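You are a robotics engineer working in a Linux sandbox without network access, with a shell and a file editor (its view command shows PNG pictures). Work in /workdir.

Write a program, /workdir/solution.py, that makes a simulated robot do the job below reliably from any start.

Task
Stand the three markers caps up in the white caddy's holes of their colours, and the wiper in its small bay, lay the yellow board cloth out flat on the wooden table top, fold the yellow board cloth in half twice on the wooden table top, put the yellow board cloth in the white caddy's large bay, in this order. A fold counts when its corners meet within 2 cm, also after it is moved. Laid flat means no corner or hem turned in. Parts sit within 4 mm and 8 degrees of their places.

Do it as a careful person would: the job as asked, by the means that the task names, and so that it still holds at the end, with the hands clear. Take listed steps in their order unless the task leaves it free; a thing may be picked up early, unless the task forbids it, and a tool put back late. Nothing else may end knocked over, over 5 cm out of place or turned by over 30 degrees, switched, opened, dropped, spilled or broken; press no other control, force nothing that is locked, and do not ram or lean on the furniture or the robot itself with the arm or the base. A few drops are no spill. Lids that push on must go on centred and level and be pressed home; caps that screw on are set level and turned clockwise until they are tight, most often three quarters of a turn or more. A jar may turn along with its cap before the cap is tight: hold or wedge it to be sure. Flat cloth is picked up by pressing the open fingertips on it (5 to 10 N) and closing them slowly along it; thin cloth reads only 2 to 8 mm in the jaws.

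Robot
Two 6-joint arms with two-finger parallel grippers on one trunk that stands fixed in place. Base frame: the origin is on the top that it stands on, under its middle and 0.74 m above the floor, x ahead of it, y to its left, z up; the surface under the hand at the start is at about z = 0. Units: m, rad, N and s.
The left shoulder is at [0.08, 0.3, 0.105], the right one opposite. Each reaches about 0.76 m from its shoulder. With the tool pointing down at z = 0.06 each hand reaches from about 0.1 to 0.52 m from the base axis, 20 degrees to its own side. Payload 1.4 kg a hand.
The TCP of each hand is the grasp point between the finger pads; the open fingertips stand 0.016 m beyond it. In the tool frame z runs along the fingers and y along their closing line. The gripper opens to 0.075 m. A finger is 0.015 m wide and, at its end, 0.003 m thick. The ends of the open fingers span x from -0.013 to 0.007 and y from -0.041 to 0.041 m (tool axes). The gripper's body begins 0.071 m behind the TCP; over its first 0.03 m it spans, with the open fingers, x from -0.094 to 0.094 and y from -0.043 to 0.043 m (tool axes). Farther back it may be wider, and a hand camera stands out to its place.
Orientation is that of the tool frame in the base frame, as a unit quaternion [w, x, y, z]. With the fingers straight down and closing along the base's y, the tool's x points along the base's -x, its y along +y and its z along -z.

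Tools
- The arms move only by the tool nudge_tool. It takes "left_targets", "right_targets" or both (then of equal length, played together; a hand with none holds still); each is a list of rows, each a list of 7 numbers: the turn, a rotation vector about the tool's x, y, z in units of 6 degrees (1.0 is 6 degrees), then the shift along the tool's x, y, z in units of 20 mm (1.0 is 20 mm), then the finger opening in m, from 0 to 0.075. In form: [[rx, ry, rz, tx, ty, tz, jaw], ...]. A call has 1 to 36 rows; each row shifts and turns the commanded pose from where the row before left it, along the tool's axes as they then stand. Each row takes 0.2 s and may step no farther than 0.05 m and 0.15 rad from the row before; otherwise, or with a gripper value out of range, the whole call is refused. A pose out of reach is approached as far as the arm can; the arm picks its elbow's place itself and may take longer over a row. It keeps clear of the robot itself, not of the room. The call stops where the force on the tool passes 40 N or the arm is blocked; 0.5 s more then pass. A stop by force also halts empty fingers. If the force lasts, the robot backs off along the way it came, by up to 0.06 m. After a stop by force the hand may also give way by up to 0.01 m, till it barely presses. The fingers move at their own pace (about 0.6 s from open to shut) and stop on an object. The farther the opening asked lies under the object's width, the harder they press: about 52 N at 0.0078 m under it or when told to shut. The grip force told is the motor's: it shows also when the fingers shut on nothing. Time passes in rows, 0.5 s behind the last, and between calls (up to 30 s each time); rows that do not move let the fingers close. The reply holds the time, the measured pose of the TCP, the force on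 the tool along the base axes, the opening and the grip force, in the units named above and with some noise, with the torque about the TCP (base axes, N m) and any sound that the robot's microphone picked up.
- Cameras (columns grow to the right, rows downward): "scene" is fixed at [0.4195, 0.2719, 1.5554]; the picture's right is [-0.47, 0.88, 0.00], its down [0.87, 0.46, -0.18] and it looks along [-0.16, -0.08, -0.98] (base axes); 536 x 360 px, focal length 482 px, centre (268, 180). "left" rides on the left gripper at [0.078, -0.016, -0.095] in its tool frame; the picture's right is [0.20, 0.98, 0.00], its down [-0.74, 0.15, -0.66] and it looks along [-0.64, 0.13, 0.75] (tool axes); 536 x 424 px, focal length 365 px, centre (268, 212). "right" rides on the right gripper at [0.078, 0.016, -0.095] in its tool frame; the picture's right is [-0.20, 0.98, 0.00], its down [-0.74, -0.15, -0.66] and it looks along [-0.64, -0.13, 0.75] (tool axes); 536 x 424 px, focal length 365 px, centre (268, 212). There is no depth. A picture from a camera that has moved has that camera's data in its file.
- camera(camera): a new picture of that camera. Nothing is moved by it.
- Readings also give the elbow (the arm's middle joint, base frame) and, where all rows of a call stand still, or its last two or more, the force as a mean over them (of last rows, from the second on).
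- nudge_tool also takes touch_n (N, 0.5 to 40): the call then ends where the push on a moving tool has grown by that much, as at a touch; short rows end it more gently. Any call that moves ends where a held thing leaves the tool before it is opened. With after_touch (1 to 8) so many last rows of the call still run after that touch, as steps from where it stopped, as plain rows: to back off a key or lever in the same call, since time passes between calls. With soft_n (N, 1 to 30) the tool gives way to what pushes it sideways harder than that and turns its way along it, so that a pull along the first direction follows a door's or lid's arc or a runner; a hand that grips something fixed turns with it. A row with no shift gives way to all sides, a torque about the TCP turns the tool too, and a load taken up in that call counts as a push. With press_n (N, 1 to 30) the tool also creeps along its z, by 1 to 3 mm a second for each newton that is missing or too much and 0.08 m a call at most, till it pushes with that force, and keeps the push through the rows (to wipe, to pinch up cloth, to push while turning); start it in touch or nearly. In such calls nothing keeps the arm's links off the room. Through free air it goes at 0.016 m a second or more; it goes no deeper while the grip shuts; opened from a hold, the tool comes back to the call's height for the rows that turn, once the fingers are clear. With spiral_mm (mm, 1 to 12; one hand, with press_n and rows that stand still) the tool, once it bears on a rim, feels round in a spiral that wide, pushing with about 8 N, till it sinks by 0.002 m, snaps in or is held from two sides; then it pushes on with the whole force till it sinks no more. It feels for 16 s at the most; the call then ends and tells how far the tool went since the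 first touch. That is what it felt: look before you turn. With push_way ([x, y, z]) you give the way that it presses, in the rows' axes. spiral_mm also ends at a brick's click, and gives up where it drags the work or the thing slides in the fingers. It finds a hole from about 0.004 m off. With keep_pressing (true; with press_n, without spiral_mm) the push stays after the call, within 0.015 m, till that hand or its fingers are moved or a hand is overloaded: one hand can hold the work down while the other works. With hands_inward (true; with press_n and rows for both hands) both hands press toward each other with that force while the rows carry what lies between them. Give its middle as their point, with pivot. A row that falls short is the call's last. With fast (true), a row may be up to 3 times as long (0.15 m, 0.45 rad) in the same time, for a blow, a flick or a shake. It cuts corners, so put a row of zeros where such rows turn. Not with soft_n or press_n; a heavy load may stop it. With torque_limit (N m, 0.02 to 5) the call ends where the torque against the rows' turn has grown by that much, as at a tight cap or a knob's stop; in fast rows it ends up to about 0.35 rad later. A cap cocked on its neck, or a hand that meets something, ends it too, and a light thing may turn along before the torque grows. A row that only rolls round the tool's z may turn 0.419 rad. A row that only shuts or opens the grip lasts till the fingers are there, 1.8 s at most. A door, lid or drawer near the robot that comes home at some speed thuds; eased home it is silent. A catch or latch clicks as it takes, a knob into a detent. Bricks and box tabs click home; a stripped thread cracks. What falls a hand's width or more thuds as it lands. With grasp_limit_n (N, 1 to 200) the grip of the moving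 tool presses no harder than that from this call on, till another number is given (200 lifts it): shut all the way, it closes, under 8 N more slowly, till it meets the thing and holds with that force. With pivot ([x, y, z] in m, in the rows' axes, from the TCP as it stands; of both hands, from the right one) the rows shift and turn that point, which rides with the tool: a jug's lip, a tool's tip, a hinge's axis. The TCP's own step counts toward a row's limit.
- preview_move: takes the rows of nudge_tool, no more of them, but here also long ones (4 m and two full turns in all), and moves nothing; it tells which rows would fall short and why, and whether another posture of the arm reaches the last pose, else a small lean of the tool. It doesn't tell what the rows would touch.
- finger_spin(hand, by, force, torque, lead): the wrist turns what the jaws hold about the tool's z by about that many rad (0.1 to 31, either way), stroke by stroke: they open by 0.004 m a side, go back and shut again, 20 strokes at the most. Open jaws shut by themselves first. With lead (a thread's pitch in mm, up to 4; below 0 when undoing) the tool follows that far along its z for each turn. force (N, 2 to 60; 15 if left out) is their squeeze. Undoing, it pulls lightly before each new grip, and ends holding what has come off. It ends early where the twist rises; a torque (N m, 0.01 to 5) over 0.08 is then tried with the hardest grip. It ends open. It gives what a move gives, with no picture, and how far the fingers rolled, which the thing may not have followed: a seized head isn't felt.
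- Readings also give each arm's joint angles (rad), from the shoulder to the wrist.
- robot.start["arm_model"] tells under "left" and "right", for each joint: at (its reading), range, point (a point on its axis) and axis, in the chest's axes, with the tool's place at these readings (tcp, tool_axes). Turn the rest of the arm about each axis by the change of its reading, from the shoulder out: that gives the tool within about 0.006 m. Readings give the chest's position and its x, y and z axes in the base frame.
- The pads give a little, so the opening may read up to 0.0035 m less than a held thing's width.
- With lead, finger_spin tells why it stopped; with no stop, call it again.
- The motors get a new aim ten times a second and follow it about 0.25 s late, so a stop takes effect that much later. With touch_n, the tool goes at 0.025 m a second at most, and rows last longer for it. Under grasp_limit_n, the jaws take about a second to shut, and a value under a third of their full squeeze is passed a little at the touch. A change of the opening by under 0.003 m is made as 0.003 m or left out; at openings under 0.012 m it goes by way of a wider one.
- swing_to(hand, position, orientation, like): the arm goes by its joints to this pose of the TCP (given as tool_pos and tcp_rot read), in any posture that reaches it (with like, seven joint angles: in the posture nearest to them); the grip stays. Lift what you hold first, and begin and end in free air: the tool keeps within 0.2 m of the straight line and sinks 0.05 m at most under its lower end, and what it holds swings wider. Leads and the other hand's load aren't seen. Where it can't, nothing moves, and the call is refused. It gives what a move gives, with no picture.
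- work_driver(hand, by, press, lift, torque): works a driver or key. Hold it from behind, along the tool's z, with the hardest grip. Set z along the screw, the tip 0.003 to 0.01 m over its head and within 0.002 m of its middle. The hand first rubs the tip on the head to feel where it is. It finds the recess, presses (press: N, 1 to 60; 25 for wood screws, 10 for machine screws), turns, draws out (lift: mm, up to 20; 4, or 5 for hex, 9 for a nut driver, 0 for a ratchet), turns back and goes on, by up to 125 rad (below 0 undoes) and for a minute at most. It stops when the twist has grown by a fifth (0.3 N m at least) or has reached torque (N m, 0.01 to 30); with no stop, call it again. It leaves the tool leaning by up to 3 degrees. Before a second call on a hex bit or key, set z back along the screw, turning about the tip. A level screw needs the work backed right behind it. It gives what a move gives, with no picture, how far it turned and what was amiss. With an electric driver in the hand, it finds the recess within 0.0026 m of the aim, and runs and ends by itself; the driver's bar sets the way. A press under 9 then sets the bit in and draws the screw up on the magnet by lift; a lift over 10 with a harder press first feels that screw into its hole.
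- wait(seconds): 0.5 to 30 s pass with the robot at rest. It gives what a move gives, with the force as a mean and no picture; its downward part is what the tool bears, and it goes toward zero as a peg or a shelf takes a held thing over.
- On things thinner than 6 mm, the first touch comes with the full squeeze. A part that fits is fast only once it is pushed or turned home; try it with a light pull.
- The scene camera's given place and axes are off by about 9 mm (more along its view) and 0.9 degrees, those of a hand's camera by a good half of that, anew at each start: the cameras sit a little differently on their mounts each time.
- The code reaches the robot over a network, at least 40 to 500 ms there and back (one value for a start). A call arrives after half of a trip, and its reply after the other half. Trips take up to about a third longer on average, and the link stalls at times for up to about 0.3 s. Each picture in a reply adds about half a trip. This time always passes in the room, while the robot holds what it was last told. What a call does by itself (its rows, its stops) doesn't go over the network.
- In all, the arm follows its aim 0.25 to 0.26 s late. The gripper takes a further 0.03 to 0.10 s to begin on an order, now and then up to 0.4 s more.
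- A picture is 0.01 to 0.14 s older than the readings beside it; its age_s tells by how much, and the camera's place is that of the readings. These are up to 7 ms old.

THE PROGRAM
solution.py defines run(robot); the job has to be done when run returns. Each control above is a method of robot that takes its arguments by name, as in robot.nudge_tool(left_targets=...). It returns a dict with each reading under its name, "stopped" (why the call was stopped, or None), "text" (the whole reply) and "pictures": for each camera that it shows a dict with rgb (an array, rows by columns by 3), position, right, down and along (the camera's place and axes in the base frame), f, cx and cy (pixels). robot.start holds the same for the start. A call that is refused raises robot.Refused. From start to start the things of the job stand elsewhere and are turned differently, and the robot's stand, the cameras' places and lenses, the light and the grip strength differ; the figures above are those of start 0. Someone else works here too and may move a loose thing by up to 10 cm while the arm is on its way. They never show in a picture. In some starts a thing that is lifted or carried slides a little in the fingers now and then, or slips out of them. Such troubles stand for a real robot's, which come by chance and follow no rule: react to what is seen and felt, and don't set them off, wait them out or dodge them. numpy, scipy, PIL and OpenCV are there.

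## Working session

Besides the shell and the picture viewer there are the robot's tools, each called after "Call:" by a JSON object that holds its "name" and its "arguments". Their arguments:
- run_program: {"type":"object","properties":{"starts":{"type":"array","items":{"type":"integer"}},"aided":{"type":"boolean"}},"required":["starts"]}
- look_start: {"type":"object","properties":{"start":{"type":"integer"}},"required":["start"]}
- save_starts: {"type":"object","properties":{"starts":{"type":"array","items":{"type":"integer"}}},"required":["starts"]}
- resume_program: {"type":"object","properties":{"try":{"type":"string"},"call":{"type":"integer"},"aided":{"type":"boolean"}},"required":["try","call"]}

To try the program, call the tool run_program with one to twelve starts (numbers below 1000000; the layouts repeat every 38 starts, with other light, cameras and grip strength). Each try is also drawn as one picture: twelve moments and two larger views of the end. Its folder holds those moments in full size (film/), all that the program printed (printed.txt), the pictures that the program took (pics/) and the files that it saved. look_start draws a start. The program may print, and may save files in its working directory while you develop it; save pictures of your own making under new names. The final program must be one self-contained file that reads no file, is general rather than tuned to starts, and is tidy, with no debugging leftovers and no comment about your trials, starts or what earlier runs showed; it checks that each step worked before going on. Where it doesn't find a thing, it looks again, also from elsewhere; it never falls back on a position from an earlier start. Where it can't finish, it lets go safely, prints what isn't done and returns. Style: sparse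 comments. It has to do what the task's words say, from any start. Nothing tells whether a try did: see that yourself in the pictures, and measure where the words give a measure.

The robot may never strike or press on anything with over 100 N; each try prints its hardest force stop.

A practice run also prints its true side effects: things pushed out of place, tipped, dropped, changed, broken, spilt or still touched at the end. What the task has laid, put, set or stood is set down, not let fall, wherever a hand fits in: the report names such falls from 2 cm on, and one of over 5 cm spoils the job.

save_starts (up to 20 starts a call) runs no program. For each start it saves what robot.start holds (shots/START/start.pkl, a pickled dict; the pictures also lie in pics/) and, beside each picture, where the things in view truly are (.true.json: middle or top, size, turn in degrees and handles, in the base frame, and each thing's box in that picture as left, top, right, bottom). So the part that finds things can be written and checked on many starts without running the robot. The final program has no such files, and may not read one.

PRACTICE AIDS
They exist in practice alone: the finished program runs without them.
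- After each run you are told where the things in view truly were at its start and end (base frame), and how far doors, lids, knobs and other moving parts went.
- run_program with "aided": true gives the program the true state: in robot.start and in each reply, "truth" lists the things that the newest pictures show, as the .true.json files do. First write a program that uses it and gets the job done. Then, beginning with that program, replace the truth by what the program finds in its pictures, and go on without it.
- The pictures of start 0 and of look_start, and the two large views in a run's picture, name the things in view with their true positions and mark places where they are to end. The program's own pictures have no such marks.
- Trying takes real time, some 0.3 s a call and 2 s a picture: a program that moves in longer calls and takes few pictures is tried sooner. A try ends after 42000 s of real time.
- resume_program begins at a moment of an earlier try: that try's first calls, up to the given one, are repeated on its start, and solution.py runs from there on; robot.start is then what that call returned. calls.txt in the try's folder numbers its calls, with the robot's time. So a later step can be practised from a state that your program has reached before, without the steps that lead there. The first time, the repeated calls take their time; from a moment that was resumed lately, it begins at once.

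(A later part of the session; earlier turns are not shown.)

```bash
cd /workdir && cat dev/pics.py; for x in 89:414 90:409 82:876 87:429; do s=${x%:*}; n=${x#*:}; echo "--- $s"; grep -B6 -A62 "== fold_once call $n " runs/062_start$s/log.txt | grep -E 'TRUTH|SIGHT|quad|PEEK|CLOSEUP' | cut -c1-175 | head -19; done; ls runs/062_start8[89]
```

```text
import sys; sys.path.insert(0,'dev'); from show import *
ims=[]
for a in sys.argv[2:]:
    r,ns=a.split(':'); import glob; run=sorted(glob.glob(f'runs/{r}*'))[0][5:]; Vs=load(run)
    for n in map(int,ns.split(',')): ims.append(draw(Vs[n],float(sys.argv[1])))
tile(ims,width=1620)
--- 89
  TRUTH measured [[[187, 261, 2], [481, 265, 5], [488, -21, 1], [193, -30, 1]], 0.98, 0.009]
  quad 0.98 [[188, 257], [192, -33], [488, -24], [475, 261]] [290, 296, 285, 287] dents [5, 3, 7, 8] blunts [4, 3, 4, 2] [0 0 0 1]
  TRUTH FLAT [[[187, 261, 2], [481, 265, 5], [488, -21, 1], [193, -30, 1]], 0.98, 0.009]
  TRUTH hover [[[187, 261, 2], [481, 265, 5], [488, -21, 1], [193, -30, 1]], 0.98, 0.009]
  TRUTH closed [[[189, 247, 37], [409, 278, 4], [473, -4, 1], [197, -15, 37]], 0.82, 0.039]
  SIGHT l 425 tips [385, 214, 78] corner [475, 261, 0] moved [0, 0, 0]
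  TRUTH sight [[[390, 247, 96], [409, 278, 4], [473, -4, 1], [393, -15, 102]], 0.47, 0.102]
  SIGHT r 426 tips [392, 18, 82] corner [469, -24, 0] moved [-19, -1, 0]
  TRUTH sight [[[390, 247, 96], [409, 278, 4], [473, -4, 1], [393, -15, 102]], 0.47, 0.102]
  SIGHT l 428 tips [463, 214, 14] corner [468, 250, 0] moved [-7, -11, 0]
  TRUTH sight [[[462, 246, 35], [410, 282, 6], [475, -3, 1], [453, -14, 33]], 0.47, 0.035]
  SIGHT r 429 tips [451, 19, 13] corner [471, -24, 0] moved [3, 0, 0]
  TRUTH sight [[[462, 246, 35], [410, 282, 6], [475, -3, 1], [453, -14, 33]], 0.47, 0.035]
  PEEK fold_once before [('l', 434, [478, 206, 58])]
  TRUTH before [[[493, 248, 1], [410, 281, 6], [477, -6, 1], [490, -25, 1]], 0.56, 0.018]
  PEEK fold_once patted [('l', 438, [456, 240, 31])]
  TRUTH patted [[[494, 249, 1], [410, 281, 6], [477, -6, 1], [490, -25, 1]], 0.56, 0.018]
  PEEK fold_once stroked [('l', 443, [452, 243, 39])]
  TRUTH stroked [[[495, 261, 1], [414, 278, 6], [478, -8, 1], [490, -30, 1]], 0.57, 0.017]
--- 90
  TRUTH measured [[[472, -42, 1], [480, 251, 1], [188, 265, 6], [207, -2, 1]], 0.98, 0.012]
  quad 0.97 [[187, 264], [195, -14], [467, -43], [478, 247]] [278, 274, 291, 291] dents [14, 13, 6, 3] blunts [4, 15, 3, 2] [4 7 3 1]
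  TRUTH FLAT [[[472, -42, 1], [480, 251, 1], [188, 265, 6], [207, -2, 1]], 0.98, 0.012]
  TRUTH hover [[[472, -42, 1], [480, 251, 1], [188, 265, 6], [207, -2, 1]], 0.98, 0.012]
  TRUTH closed [[[464, -42, 1], [467, 254, 1], [195, 259, 44], [193, -8, 10]], 0.94, 0.044]
  SIGHT l 420 tips [386, 204, 80] corner [466, 247, 0] moved [-12, 0, 0]
  TRUTH sight [[[467, -41, 1], [466, 254, 1], [384, 244, 96], [369, -25, 72]], 0.5, 0.096]
  SIGHT r 421 tips [377, 15, 81] corner [462, -43, 0] moved [-5, 0, 0]
  TRUTH sight [[[467, -41, 1], [466, 254, 1], [384, 244, 96], [369, -24, 72]], 0.5, 0.096]
  SIGHT l 423 tips [447, 198, 14] corner [466, 253, 0] moved [0, 6, 0]
  TRUTH sight [[[489, -41, 1], [464, 254, 1], [447, 236, 35], [439, -35, 8]], 0.48, 0.035]
  SIGHT r 424 tips [448, 6, 13] corner [482, -47, 0] moved [20, -4, 0]
  TRUTH sight [[[489, -41, 1], [464, 254, 1], [447, 236, 34], [439, -35, 8]], 0.48, 0.034]
  PEEK fold_once before [('l', 429, [474, 215, 58])]
  TRUTH before [[[506, -37, 1], [464, 254, 1], [434, 243, 10], [458, -39, 5]], 0.48, 0.02]
  PEEK fold_once patted [('l', 433, [455, 243, 31])]
  TRUTH patted [[[509, -37, 1], [466, 255, 1], [436, 245, 9], [459, -43, 4]], 0.48, 0.018]
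  PEEK fold_once stroked [('l', 438, [453, 245, 42])]
  TRUTH stroked [[[508, -36, 1], [468, 259, 1], [438, 248, 8], [456, -45, 4]], 0.48, 0.015]
--- 82
  TRUTH measured [[[458, 302, 7], [474, 18, 1], [185, -14, 7], [181, 266, 21]], 0.98, 0.021]
  quad 0.98 [[182, 274], [186, -12], [461, 17], [457, 302]] [286, 277, 286, 276] dents [13, 7, 15, 10] blunts [13, 2, 18, 1] [5 5 5 5]
  TRUTH FLAT [[[458, 302, 7], [474, 18, 1], [185, -14, 7], [181, 266, 21]], 0.98, 0.021]
  TRUTH hover [[[458, 302, 7], [474, 18, 1], [185, -14, 7], [181, 266, 21]], 0.98, 0.021]
  TRUTH closed [[[451, 302, 7], [466, 15, 1], [190, -12, 31], [174, 264, 44]], 0.96, 0.044]
  SIGHT l 887 tips [366, 246, 81] corner [454, 302, 0] moved [-3, 0, 0]
  TRUTH sight [[[456, 301, 8], [463, 15, 1], [369, 8, 98], [356, 278, 100]], 0.52, 0.1]
  SIGHT r 888 tips [371, 53, 84] corner [464, 17, 0] moved [3, 0, 0]
  TRUTH sight [[[456, 301, 8], [463, 15, 1], [369, 8, 98], [356, 278, 100]], 0.52, 0.1]
  SIGHT l 890 tips [437, 256, 10] corner [470, 299, 0] moved [16, -4, 0]
  TRUTH sight [[[473, 301, 7], [463, 14, 1], [432, 25, 31], [424, 290, 26]], 0.49, 0.031]
  SIGHT r 891 tips [451, 62, 13] corner [462, 15, 0] moved [-2, -2, 0]
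  TRUTH sight [[[473, 301, 7], [463, 14, 1], [432, 25, 31], [424, 290, 26]], 0.49, 0.031]
  PEEK fold_once before [('l', 896, [482, 254, 61])]
  TRUTH before [[[497, 296, 7], [462, 14, 1], [422, 18, 5], [459, 286, 31]], 0.49, 0.031]
  PEEK fold_once patted [('l', 900, [457, 289, 33])]
  TRUTH patted [[[501, 296, 7], [462, 12, 1], [421, 18, 4], [464, 288, 26]], 0.49, 0.026]
  PEEK fold_once stroked [('l', 905, [457, 293, 42])]
  TRUTH stroked [[[506, 297, 8], [458, 9, 1], [419, 23, 5], [463, 300, 27]], 0.49, 0.027]
--- 87
  TRUTH measured [[[183, 261, 1], [196, -7, 1], [480, -34, 1], [466, 244, 22]], 0.97, 0.022]
  quad 0.98 [[182, 258], [187, -20], [473, -36], [472, 246]] [278, 286, 282, 290] dents [6, 13, 3, 12] blunts [4, 6, 1, 11] [3 4 3 2]
  TRUTH FLAT [[[183, 261, 1], [196, -7, 1], [480, -34, 1], [466, 244, 22]], 0.97, 0.022]
  TRUTH hover [[[183, 261, 1], [196, -7, 1], [480, -34, 1], [466, 244, 22]], 0.97, 0.022]
  TRUTH closed [[[176, 253, 1], [182, -3, 21], [461, -41, 1], [449, 239, 21]], 0.93, 0.036]
  TRUTH hover [[[176, 253, 1], [182, -3, 21], [461, -41, 1], [449, 239, 21]], 0.93, 0.036]
  TRUTH closed [[[189, 235, 45], [181, -3, 22], [461, -39, 1], [441, 241, 22]], 0.92, 0.045]
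  SIGHT l 448 tips [378, 205, 78] corner [450, 245, 0] moved [-22, 0, 0]
  TRUTH sight [[[377, 224, 98], [365, -4, 92], [462, -39, 1], [441, 241, 22]], 0.52, 0.104]
  SIGHT r 449 tips [381, 14, 82] corner [458, -36, 0] moved [-15, 0, 0]
  TRUTH sight [[[377, 224, 98], [365, -3, 92], [462, -39, 1], [441, 241, 22]], 0.51, 0.104]
  SIGHT l 451 tips [433, 202, 12] corner [452, 229, 0] moved [2, -16, 0]
  TRUTH sight [[[433, 221, 33], [425, -12, 27], [468, -39, 1], [441, 239, 22]], 0.48, 0.038]
  SIGHT r 452 tips [441, 10, 12] corner [464, -41, 0] moved [6, -5, 0]
  TRUTH sight [[[433, 221, 33], [425, -12, 27], [468, -39, 1], [441, 239, 22]], 0.48, 0.038]
  PEEK fold_once before [('l', 457, [461, 188, 60])]
  TRUTH before [[[476, 227, 2], [462, -32, 21], [476, -48, 1], [447, 237, 17]], 0.52, 0.021]
  PEEK fold_once patted [('l', 461, [440, 219, 32])]
  TRUTH patted [[[481, 225, 1], [463, -35, 20], [476, -48, 1], [449, 244, 9]], 0.52, 0.02]
runs/062_start88:
log.txt
pics
printed.txt
solution.py
stage102.pkl
stage120.pkl
stage127.pkl
stage139.pkl
stage173.pkl
stage194.pkl
stage203.pkl
stage220.pkl
stage229.pkl
stage246.pkl
stage266.pkl
stage27.pkl
stage315.pkl
stage34.pkl
stage354.pkl
stage398.pkl
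stage432.pkl
stage444.pkl
stage484.pkl
stage489.pkl
stage500.pkl
stage52.pkl
stage536.pkl
stage553.pkl
stage562.pkl
stage579.pkl
stage599.pkl
stage62.pkl
stage650.pkl
stage687.pkl
stage743.pkl
stage75.pkl
stage82.pkl
stage95.pkl
start.pkl
state102.pkl
state120.pkl
state127.pkl
state139.pkl
state173.pkl
state194.pkl
state203.pkl
state220.pkl
state229.pkl
state246.pkl
state266.pkl
state27.pkl
state315.pkl
state34.pkl
state354.pkl
state398.pkl
state432.pkl
state444.pkl
state484.pkl
state489.pkl
state500.pkl
state52.pkl
state536.pkl
state553.pkl
state562.pkl
state579.pkl
state599.pkl
state62.pkl
state650.pkl
state687.pkl
state743.pkl
state75.pkl
state82.pkl
state95.pkl

runs/062_start89:
log.txt
pics
printed.txt
solution.py
stage100.pkl
stage115.pkl
stage122.pkl
stage134.pkl
stage159.pkl
stage176.pkl
stage208.pkl
stage220.pkl
stage258.pkl
stage27.pkl
stage273.pkl
stage297.pkl
stage308.pkl
stage34.pkl
stage346.pkl
stage367.pkl
stage376.pkl
stage392.pkl
stage414.pkl
stage453.pkl
stage46.pkl
stage462.pkl
stage476.pkl
stage513.pkl
stage525.pkl
stage53.pkl
stage559.pkl
stage578.pkl
stage587.pkl
stage603.pkl
stage614.pkl
stage632.pkl
stage68.pkl
stage78.pkl
stage91.pkl
start.pkl
state100.pkl
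state115.pkl
state122.pkl
state134.pkl
state159.pkl
state176.pkl
state208.pkl
state220.pkl
state258.pkl
state27.pkl
state273.pkl
state297.pkl
state308.pkl
state34.pkl
state346.pkl
state367.pkl
state376.pkl
state392.pkl
state414.pkl
state453.pkl
state46.pkl
state462.pkl
state476.pkl
state513.pkl
state525.pkl
state53.pkl
state559.pkl
state578.pkl
state587.pkl
state603.pkl
state614.pkl
state632.pkl
state68.pkl
state78.pkl
state91.pkl
```

```bash
cd /workdir && cat dev/tops.py dev/show.py | head -70; python3 dev/t66.py 062 | sort -k2,2 -s | grep spr | cut -c1-200
```

```text
# tops.py run scale [first last]: top views of each "measured"/"tip" moment, true corners marked
import sys,re,glob; sys.path.insert(0,'dev'); from show import *; import show
def moments(run):
    ns=[]; out=[]
    for l in open(f'runs/{run}/log.txt'):
        m=re.match(r'(\d+) camera (left|right)',l)
        if m: ns.append(int(m[1]))
        if l.startswith('==') or 'sight' in l or 'TRUTH closed' in l: ns=[]
        m=re.match(r'\s*TRUTH (measured|tip) (.*)',l)
        if m and ns: out.append((m[1],ns,eval(m[2]))); ns=[]
    return out
def picture(run,kind,ns,t,scale,box=(0.12,0.54,-0.08,0.36)):
    im,o=top(run,ns,box,scale)
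    for k,c in enumerate(t[0] if t else []):
        p=(int((box[3]-c[1]/1000)/TABLE.step*scale),int((box[1]-c[0]/1000)/TABLE.step*scale)); cv2.circle(im,p,3,(255,0,255),1); cv2.putText(im,'%d z%d'%(k,c[2]),(p[0]+4,p[1]),0,0.35,(255,255,255),1)
    cv2.putText(im,f'{run[:3]}s{run.split("start")[1]} {kind} {ns[0]}-{ns[-1]} {t and t[1]}',(2,12),0,0.42,(255,255,255),1); return im
if __name__=='__main__':
    scale=float(sys.argv[1]); ims=[]
    import functools; show.load=functools.lru_cache(1)(show.load)
    for a in sys.argv[2:]:
        r,*rng=a.split(':'); run=sorted(glob.glob(f'runs/{r}*'))[0][5:]; lo,hi=map(int,rng[0].split('-')) if rng else (0,9999)
        ims+=[picture(run,k,ns,t,scale) for k,ns,t in moments(run) if lo<=ns[-1]<=hi and (len(rng)<2 or k[0]==rng[1])]
    tile(ims,width=2000)
# usage: show.py run scale n1 n2 ...   (call numbers of pictures; overlays the last fit of each model)
import sys,pickle; sys.path.insert(0,'dev'); import lib; from lib import *; from ov import tile
def load(run): return {v['n']:v for v in pickle.load(open(f'runs/{run}/views.pkl','rb'))}
def mkview(run,v,arms={}):
    if v['side'] is None: return View(v['picture'],None,v['cast'])
    A=Arm(v['side'],pickle.load(open(f'runs/{run}/start.pkl','rb'))); A.read(v['reply']); A.offsets=np.r_[v['offsets'],0,0,0][:9]; A.mount=v['mount']
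    return View(v['picture'],A,v['cast'])
def draw(v,scale,fits=None):
    rgb=v['picture']['rgb']; g=min(2.0,200/np.percentile(rgb,98))
    im=cv2.resize(np.clip(rgb*g,0,255).astype(np.uint8),None,fx=scale,fy=scale,interpolation=cv2.INTER_CUBIC if scale>1 else cv2.INTER_AREA)
    for name,cp,pose,share in {f[0]:f for f in (v['fits'] if fits is None else fits)}.values():
        cam=Camera(cp,v['picture'])
        for p in cam.project(apply(pose,getattr(lib,name)(apply(inverse(pose),cam.position))[0])):
            cv2.circle(im,tuple(np.round((p+0.5)*scale-0.5).astype(int).tolist()),1,(255,0,255),-1)
    cv2.putText(im,str(v['n']),(4,16),0,0.5,(255,255,255),1); return im
if __name__=='__main__':
    V=load(sys.argv[1]); tile([draw(V[int(n)],float(sys.argv[2])) for n in sys.argv[3:]],width=1620)
def top(run, ns, box=(0.05,0.55,-0.1,0.55), scale=2, z=0.002):
    V=load(run); vs=[mkview(run,V[n]) for n in ns]; o=Outline(vs,z); tot=0; W=1e-9
    for v in vs:
        e=v.camera.position; w=(TABLE.draw(v,v.clear,z)>0.99)/((TABLE.x-e[0])**2+(TABLE.y-e[1])**2+e[2]**2)**4
        tot=tot+w[...,None]*TABLE.draw(v,v.picture['rgb'],z); W=W+w
    im=cv2.resize(np.clip(tot/W[...,None]*1.2,0,255).astype(np.uint8),None,fx=scale,fy=scale)
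    for p,s in zip(TABLE.to_cells(o.points),o.seen): cv2.circle(im,tuple(np.round((p+.5)*scale-.5).astype(int).tolist()),0,(0,255,0) if s else (255,0,0),-1)
    a,b=(TABLE.to_cells([[box[0],box[2]],[box[1],box[3]]])*scale).astype(int)
    return np.ascontiguousarray(im[a[1]:b[1],a[0]:b[0]].transpose(1,0,2)[::-1,::-1]),o
82 spr span 176 dL 34 dR 37 low:  551  11 105 | 590 201 116 => 0.80 NL  250 266   4 NR  232 -10  15 FR  436  -9   1 FL  490 219   2
82 spr span 194 dL 30 dR 34 low:  542   8 124 | 572 214 109 => 0.78 NL  242 263   6 NR  224 -16  12 FR  428 -18   1 FL  479 209   2
82 spr span 178 dL 51 dR 17 low:  531  21  62 | 575 262  67 => 0.94 NL  231 268   1 NR  201  17   1 FR  496  21   3 FL  487 314   1
82 spr span 158 dL 83 dR 31 low:  568  29  79 | 589 203  52 => 0.93 NL  270 234   1 NR  211  12   1 FR  504  18   2 FL  495 311   1
82 spr span 159 dL 49 dR 8 low:  542  23  77 | 537 232  88 => 0.86 NL  191 231   2 NR  190  18   1 FR  480  -5   5 FL  489 229   4
82 spr span 172 dL 53 dR 43 low:  530   0  72 | 568 268  92 => 0.99 NL  206 254   6 NR  199 -28  17 FR  486 -50   1 FL  504 241   1
82 spr span 185 dL 40 dR 33 low:  516  36  60 | 502 203  82 => 0.81 NL  278 214  19 NR  208  -7   1 FR  503 -28   1 FL  528 197   0
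82 spr span 174 dL 52 dR 62 low:  494  24  70 | 538 252  87 => 0.98 NL  219 256   1 NR  211 -27   1 FR  501 -31   8 FL  509 259   3
83 spr span 190 dL 54 dR 27 low:  566  -4  83 | 590 236  58 => 0.98 NL  234 250   1 NR  193  -4  11 FR  479 -28   8 FL  501 267   1
83 spr span 193 dL 48 dR 27 low:  516 -32  75 | 558 219  69 => 0.96 NL  213 264   1 NR  181   4   9 FR  465 -60   1 FL  487 217  19
83 spr span 179 dL 61 dR 21 low:  527  27  58 | 569 241  56 => 0.88 NL  259 231   1 NR  208  -9   3 FR  498  14   1 FL  503 278   1
83 spr span 195 dL 53 dR 34 low:  506 -21  64 | 565 211  79 => 0.93 NL  224 260   1 NR  192 -10  25 FR  474 -60   1 FL  486 232   5
83 spr span 169 dL 43 dR 45 low:  510  23  57 | 567 211  76 => 0.89 NL  218 215   1 NR  216  -8  21 FR  504 -16   1 FL  479 273   4
83 spr span 162 dL 55 dR 44 low:  479   8  81 | 465 220  80 => 0.82 NL  237 247   1 NR  214   1   1 FR  504  27   1 FL  489 239   1
83 spr span 192 dL 46 dR 24 low:  515 -32  76 | 512 231  73 => 0.93 NL  211 275   8 NR  195 -10  22 FR  473 -39   1 FL  493 220   9
83 spr span 198 dL 58 dR 24 low:  509 -37  89 | 543 199  56 => 0.95 NL  214 273   8 NR  181  -8   4 FR  473 -47   1 FL  497 211   9
83 spr span 189 dL 46 dR 42 low:  565  -7  54 | 539 245  65 => 0.95 NL  206 273   2 NR  206 -13   3 FR  499 -16   1 FL  494 243   8
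83 spr span 191 dL 52 dR 33 low:  537 -13  52 | 544 242  62 => 0.95 NL  203 270   2 NR  200 -19   1 FR  494 -22   1 FL  491 238   9
83 spr span 195 dL 48 dR 34 low:  548 -31  61 | 552 224  53 => 0.93 NL  199 269   4 NR  205 -16   6 FR  494 -17   1 FL  490 245   8
84 spr span 175 dL 72 dR 59 low:  546  18  76 | 537 164  99 => 0.69 NL  240 243   9 NR  267  18  18 FR  468 -10   1 FL  454 149   6
84 spr span 200 dL 60 dR 18 low:  492 -23  68 | 547 233  33 => 0.99 NL  205 268   1 NR  203 -16   6 FR  497 -27   1 FL  501 269   1
84 spr span 176 dL 62 dR 43 low:  516   6 111 | 524 172  57 => 0.75 NL  181 249   2 NR  122 -22   1 FR  369 -73  29 FL  420 174   1
84 spr span 189 dL 66 dR 17 low:  533   0  63 | 508 205  74 => 0.75 NL  175 257   3 NR  220 -11   7 FR  413  83   6 FL  468 263   1
85 spr span 201 dL 38 dR 30 low:  575 -23  63 | 579 258  67 => 0.99 NL  212 265   7 NR  216 -21   1 FR  508 -20   2 FL  503 272   1
85 spr span 196 dL 58 dR 21 low:  562 -13  56 | 542 221  75 => 0.96 NL  210 266   1 NR  201   0   1 FR  492 -36   2 FL  494 261   1
85 spr span 195 dL 54 dR 28 low:  581 -40  76 | 588 239  61 => 0.98 NL  215 261   1 NR  205 -11  23 FR  492 -46   1 FL  505 250   2
86 spr span 202 dL 37 dR 39 low:  572   1  65 | 568 268  76 => 0.98 NL  194 268  16 NR  211 -16   2 FR  504  -2   0 FL  482 291   1
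86 spr span 193 dL 47 dR 45 low:  575 -37  64 | 589 196  55 => 0.99 NL  217 261  10 NR  206 -24   1 FR  501 -36   1 FL  506 255   6
86 spr span 198 dL 30 dR 29 low:  554   9  62 | 544 228  76 => 0.94 NL  205 231   1 NR  212  35   1 FR  491 -19   1 FL  479 275   1
86 spr span 196 dL 36 dR 42 low:  555  14  58 | 559 272  85 => 0.98 NL  176 268   9 NR  204 -15   8 FR  496  13   8 FL  463 302   9
86 spr span 199 dL 46 dR 38 low:  536 -12  69 | 553 231  50 => 0.97 NL  210 269   2 NR  202 -13   8 FR  496 -26   8 FL  503 265  10
87 spr span 179 dL 46 dR 42 low:  482  18  56 | 535 221  67 => 0.98 NL  204 259   1 NR  221   1   1 FR  507 -21   1 FL  487 257  22
87 spr span 183 dL 54 dR 21 low:  591  -1  78 | 543 203  68 => 0.98 NL  215 257   1 NR  185  -4   1 FR  467 -67   1 FL  496 220  11
87 spr span 196 dL 62 dR 36 low:  513 -28  65 | 507 208  83 => 0.97 NL  210 256   1 NR  196 -12  23 FR  477 -56   1 FL  477 226  11
88 spr span 170 dL 53 dR 48 low:  501   2 121 | 509 196  85 => 0.79 NL  226 263  21 NR  227 -18   1 FR  446   9   1 FL  471 241   9
88 spr span 176 dL 40 dR 66 low:  460  29  62 | 516 262  78 => 0.99 NL  182 252   6 NR  216 -32   1 FR  508  -1   1 FL  473 288   1
88 spr span 200 dL 49 dR 34 low:  494  -7  74 | 477 249  79 => 0.98 NL  191 263  10 NR  208 -15   2 FR  502  -3   1 FL  482 289   7
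89 spr span 199 dL 59 dR 30 low:  518   4  57 | 475 236  73 => 0.97 NL  208 261   2 NR  207 -23   1 FR  501 -24   1 FL  497 264   5
89 spr span 202 dL 124 dR 131 low:  568  -2 211 | 609 -19 237 => 0.53 NL  375 261   1 NR  303 284   6 FR  348  -5   1 FL  344 -26   1
89 spr span 197 dL 42 dR 42 low:  536  -7  72 | 508 246  59 => 0.92 NL  209 211   2 NR  194 -14   1 FR  480 -28   1 FL  493 264   6
89 spr span 170 dL 73 dR 37 low:  512   6  73 | 565 250  69 => 0.94 NL  259 189   1 NR  212  -5   5 FR  502   9   1 FL  494 299   7
90 spr span 163 dL 64 dR 47 low:  525  14 109 | 532 133  75 => 0.72 NL  210 264   3 NR  235 -15  15 FR  429  29   1 FL  491 176   7
90 spr span 169 dL 59 dR 51 low:  539   8 106 | 530 149  72 => 0.73 NL  202 257   3 NR  236 -22  11 FR  428  21   1 FL  485 172   7
90 spr span 171 dL 53 dR 51 low:  532  28 112 | 524 195  50 => 0.87 NL  213 256   5 NR  215 -20   1 FR  416 -69   4 FL  506 210   1
90 spr span 200 dL 53 dR 34 low:  514 -21  55 | 500 237  62 => 0.98 NL  213 265   3 NR  229  16   1 FR  492 -43   1 FL  506 251   0
90 spr span 170 dL 42 dR 36 low:  539 129 148 | 539 223  75 => 0.70 NL  226 259  19 NR  189  -7  21 FR  427 118   1 FL  500 211   1
90 spr span 173 dL 64 dR 37 low:  541  43 115 | 533 161  52 => 0.78 NL  222 268   1 NR  202 -12  21 FR  466  71   1 FL  510 208   1
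90 spr span 192 dL 53 dR 45 low:  499 -54 107 | 473 218  90 => 0.92 NL  193 253   1 NR  233  15   3 FR  442 -69   7 FL  484 220   1
90 spr span 191 dL 54 dR 41 low:  532 -13  72 | 496 248  59 => 0.98 NL  224 258  24 NR  209 -24   4 FR  503 -20   2 FL  504 268   3
91 spr span 194 dL 60 dR 37 low:  500 -29 100 | 543 213  48 => 0.99 NL  194 266   3 NR  215 -14   1 FR  507  -1   1 FL  490 292   1
91 spr span 178 dL 44 dR 66 low:  472  49  88 | 516 235  71 => 0.99 NL  188 259   7 NR  207 -29   4 FR  501 -12   2 FL  478 278   7
92 spr span 187 dL 49 dR 52 low:  519 -10  99 | 545 194  60 => 0.84 NL  190 253  12 NR  248 -23  17 FR  465   1   1 FL  482 232   4
92 spr span 184 dL 56 dR 41 low:  563 -16  91 | 537 190  59 => 0.85 NL  199 257   1 NR  232 -19   3 FR  464 -10   1 FL  491 223   4
92 spr span 199 dL 51 dR 30 low:  457  -1  89 | 502 219  59 => 0.96 NL  254 220  16 NR  210 -20   1 FR  504 -17   1 FL  499 275   1
93 spr span 194 dL 54 dR 32 low:  543  27  90 | 571 211  59 => 0.97 NL  228 254  31 NR  196  -7  22 FR  479 -36   1 FL  501 255   1
93 spr span 199 dL 54 dR 21 low:  550 -29  80 | 531 229  63 => 0.97 NL  210 262   3 NR  192 -14  18 FR  474 -51   1 FL  501 242   6
93 spr span 197 dL 51 dR 29 low:  521 -61  94 | 567 220  54 => 0.98 NL  214 261   5 NR  187 -12   2 FR  472 -60   1 FL  506 233   6
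93 spr span 201 dL 37 dR 31 low:  509  15  82 | 497 263  86 => 0.95 NL  186 261  14 NR  189 -11   2 FR  483 -16   2 FL  475 279   1
93 spr span 201 dL 46 dR 21 low:  516 -16  74 | 484 216  90 => 0.97 NL  198 259  11 NR  189 -18  17 FR  476 -40   6 FL  485 248   1
```

```bash
cd /workdir; ls dev dev/src; wc -l dev/src/*.py; free -m; nproc; df -h . | tail -1
```

```text
dev:
build.sh
cal3.pkl
cn.sh
dbg.py
dbgc.py
dry.py
dry2.py
dryrun.sh
e1.py
e2.py
e3.py
e4.py
e5.py
ed.py
edge.py
exp_air.py
exp_all.py
exp_c1.py
exp_c10.py
exp_c11.py
exp_c12.py
exp_c13.py
exp_c2.py
exp_c3.py
exp_c4.py
exp_c5.py
exp_c6.py
exp_c7.py
exp_c8.py
exp_c9.py
exp_c9_carry.py
exp_cal.py
exp_d1.py
exp_d2.py
exp_grasp.py
exp_p.py
exp_parts.py
exp_r.py
exp_s1.py
exp_s2.py
exp_s3.py
exp_s4.py
exp_s5.py
exp_s6.py
exp_t3.py
exp_tmp.py
exp_w.py
exp_w1.py
geo1.py
geo2.py
geo3.py
kin.py
last.sh
lastn.sh
lg.sh
lib.py
mock.py
mont.py
multi.py
old
ov.py
pics.py
poses.pkl
poses2.pkl
queue.txt
sc.py
sheet.py
show.py
src
sum.py
t1.py
t10.py
t11.py
t12.py
t13.py
t14.py
t15.py
t16.py
t17.py
t18.py
t19.py
t2.py
t20.py
t21.py
t22.py
t3.py
t30.py
t31.py
t32.py
t33.py
t34.py
t35.py
t4.py
t40.py
t41.py
t42.py
t43.py
t44.py
t45.py
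t46.py
t47.py
t48.py
t49.py
t5.py
t50.py
t51.py
t52.py
t53.py
t54.py
t55.py
t56.py
t57.py
t58.py
t59.py
t6.py
t60.py
t61.py
t62.py
t63.py
t64.py
t65.py
t66.py
t67.py
t68.py
t7.py
t8.py
t9.py
tops.py

dev/src:
a_base.py
b_motion.py
c_vision.py
d_things.py
e_calibration.py
f_bench.py
g_parts.py
h_outline.py
i_hands.py
j_cloth.py
k_main.py
   232 dev/src/a_base.py
   174 dev/src/b_motion.py
   231 dev/src/c_vision.py
   232 dev/src/d_things.py
    67 dev/src/e_calibration.py
   106 dev/src/f_bench.py
   257 dev/src/g_parts.py
   114 dev/src/h_outline.py
   333 dev/src/i_hands.py
   237 dev/src/j_cloth.py
    20 dev/src/k_main.py
  2003 total
               total        used        free      shared  buff/cache   available
Mem:            3984         321        3720          13         134        3663
Swap:              0           0           0
2
/dev/vda        252G  4.2G   77G   6% /
```

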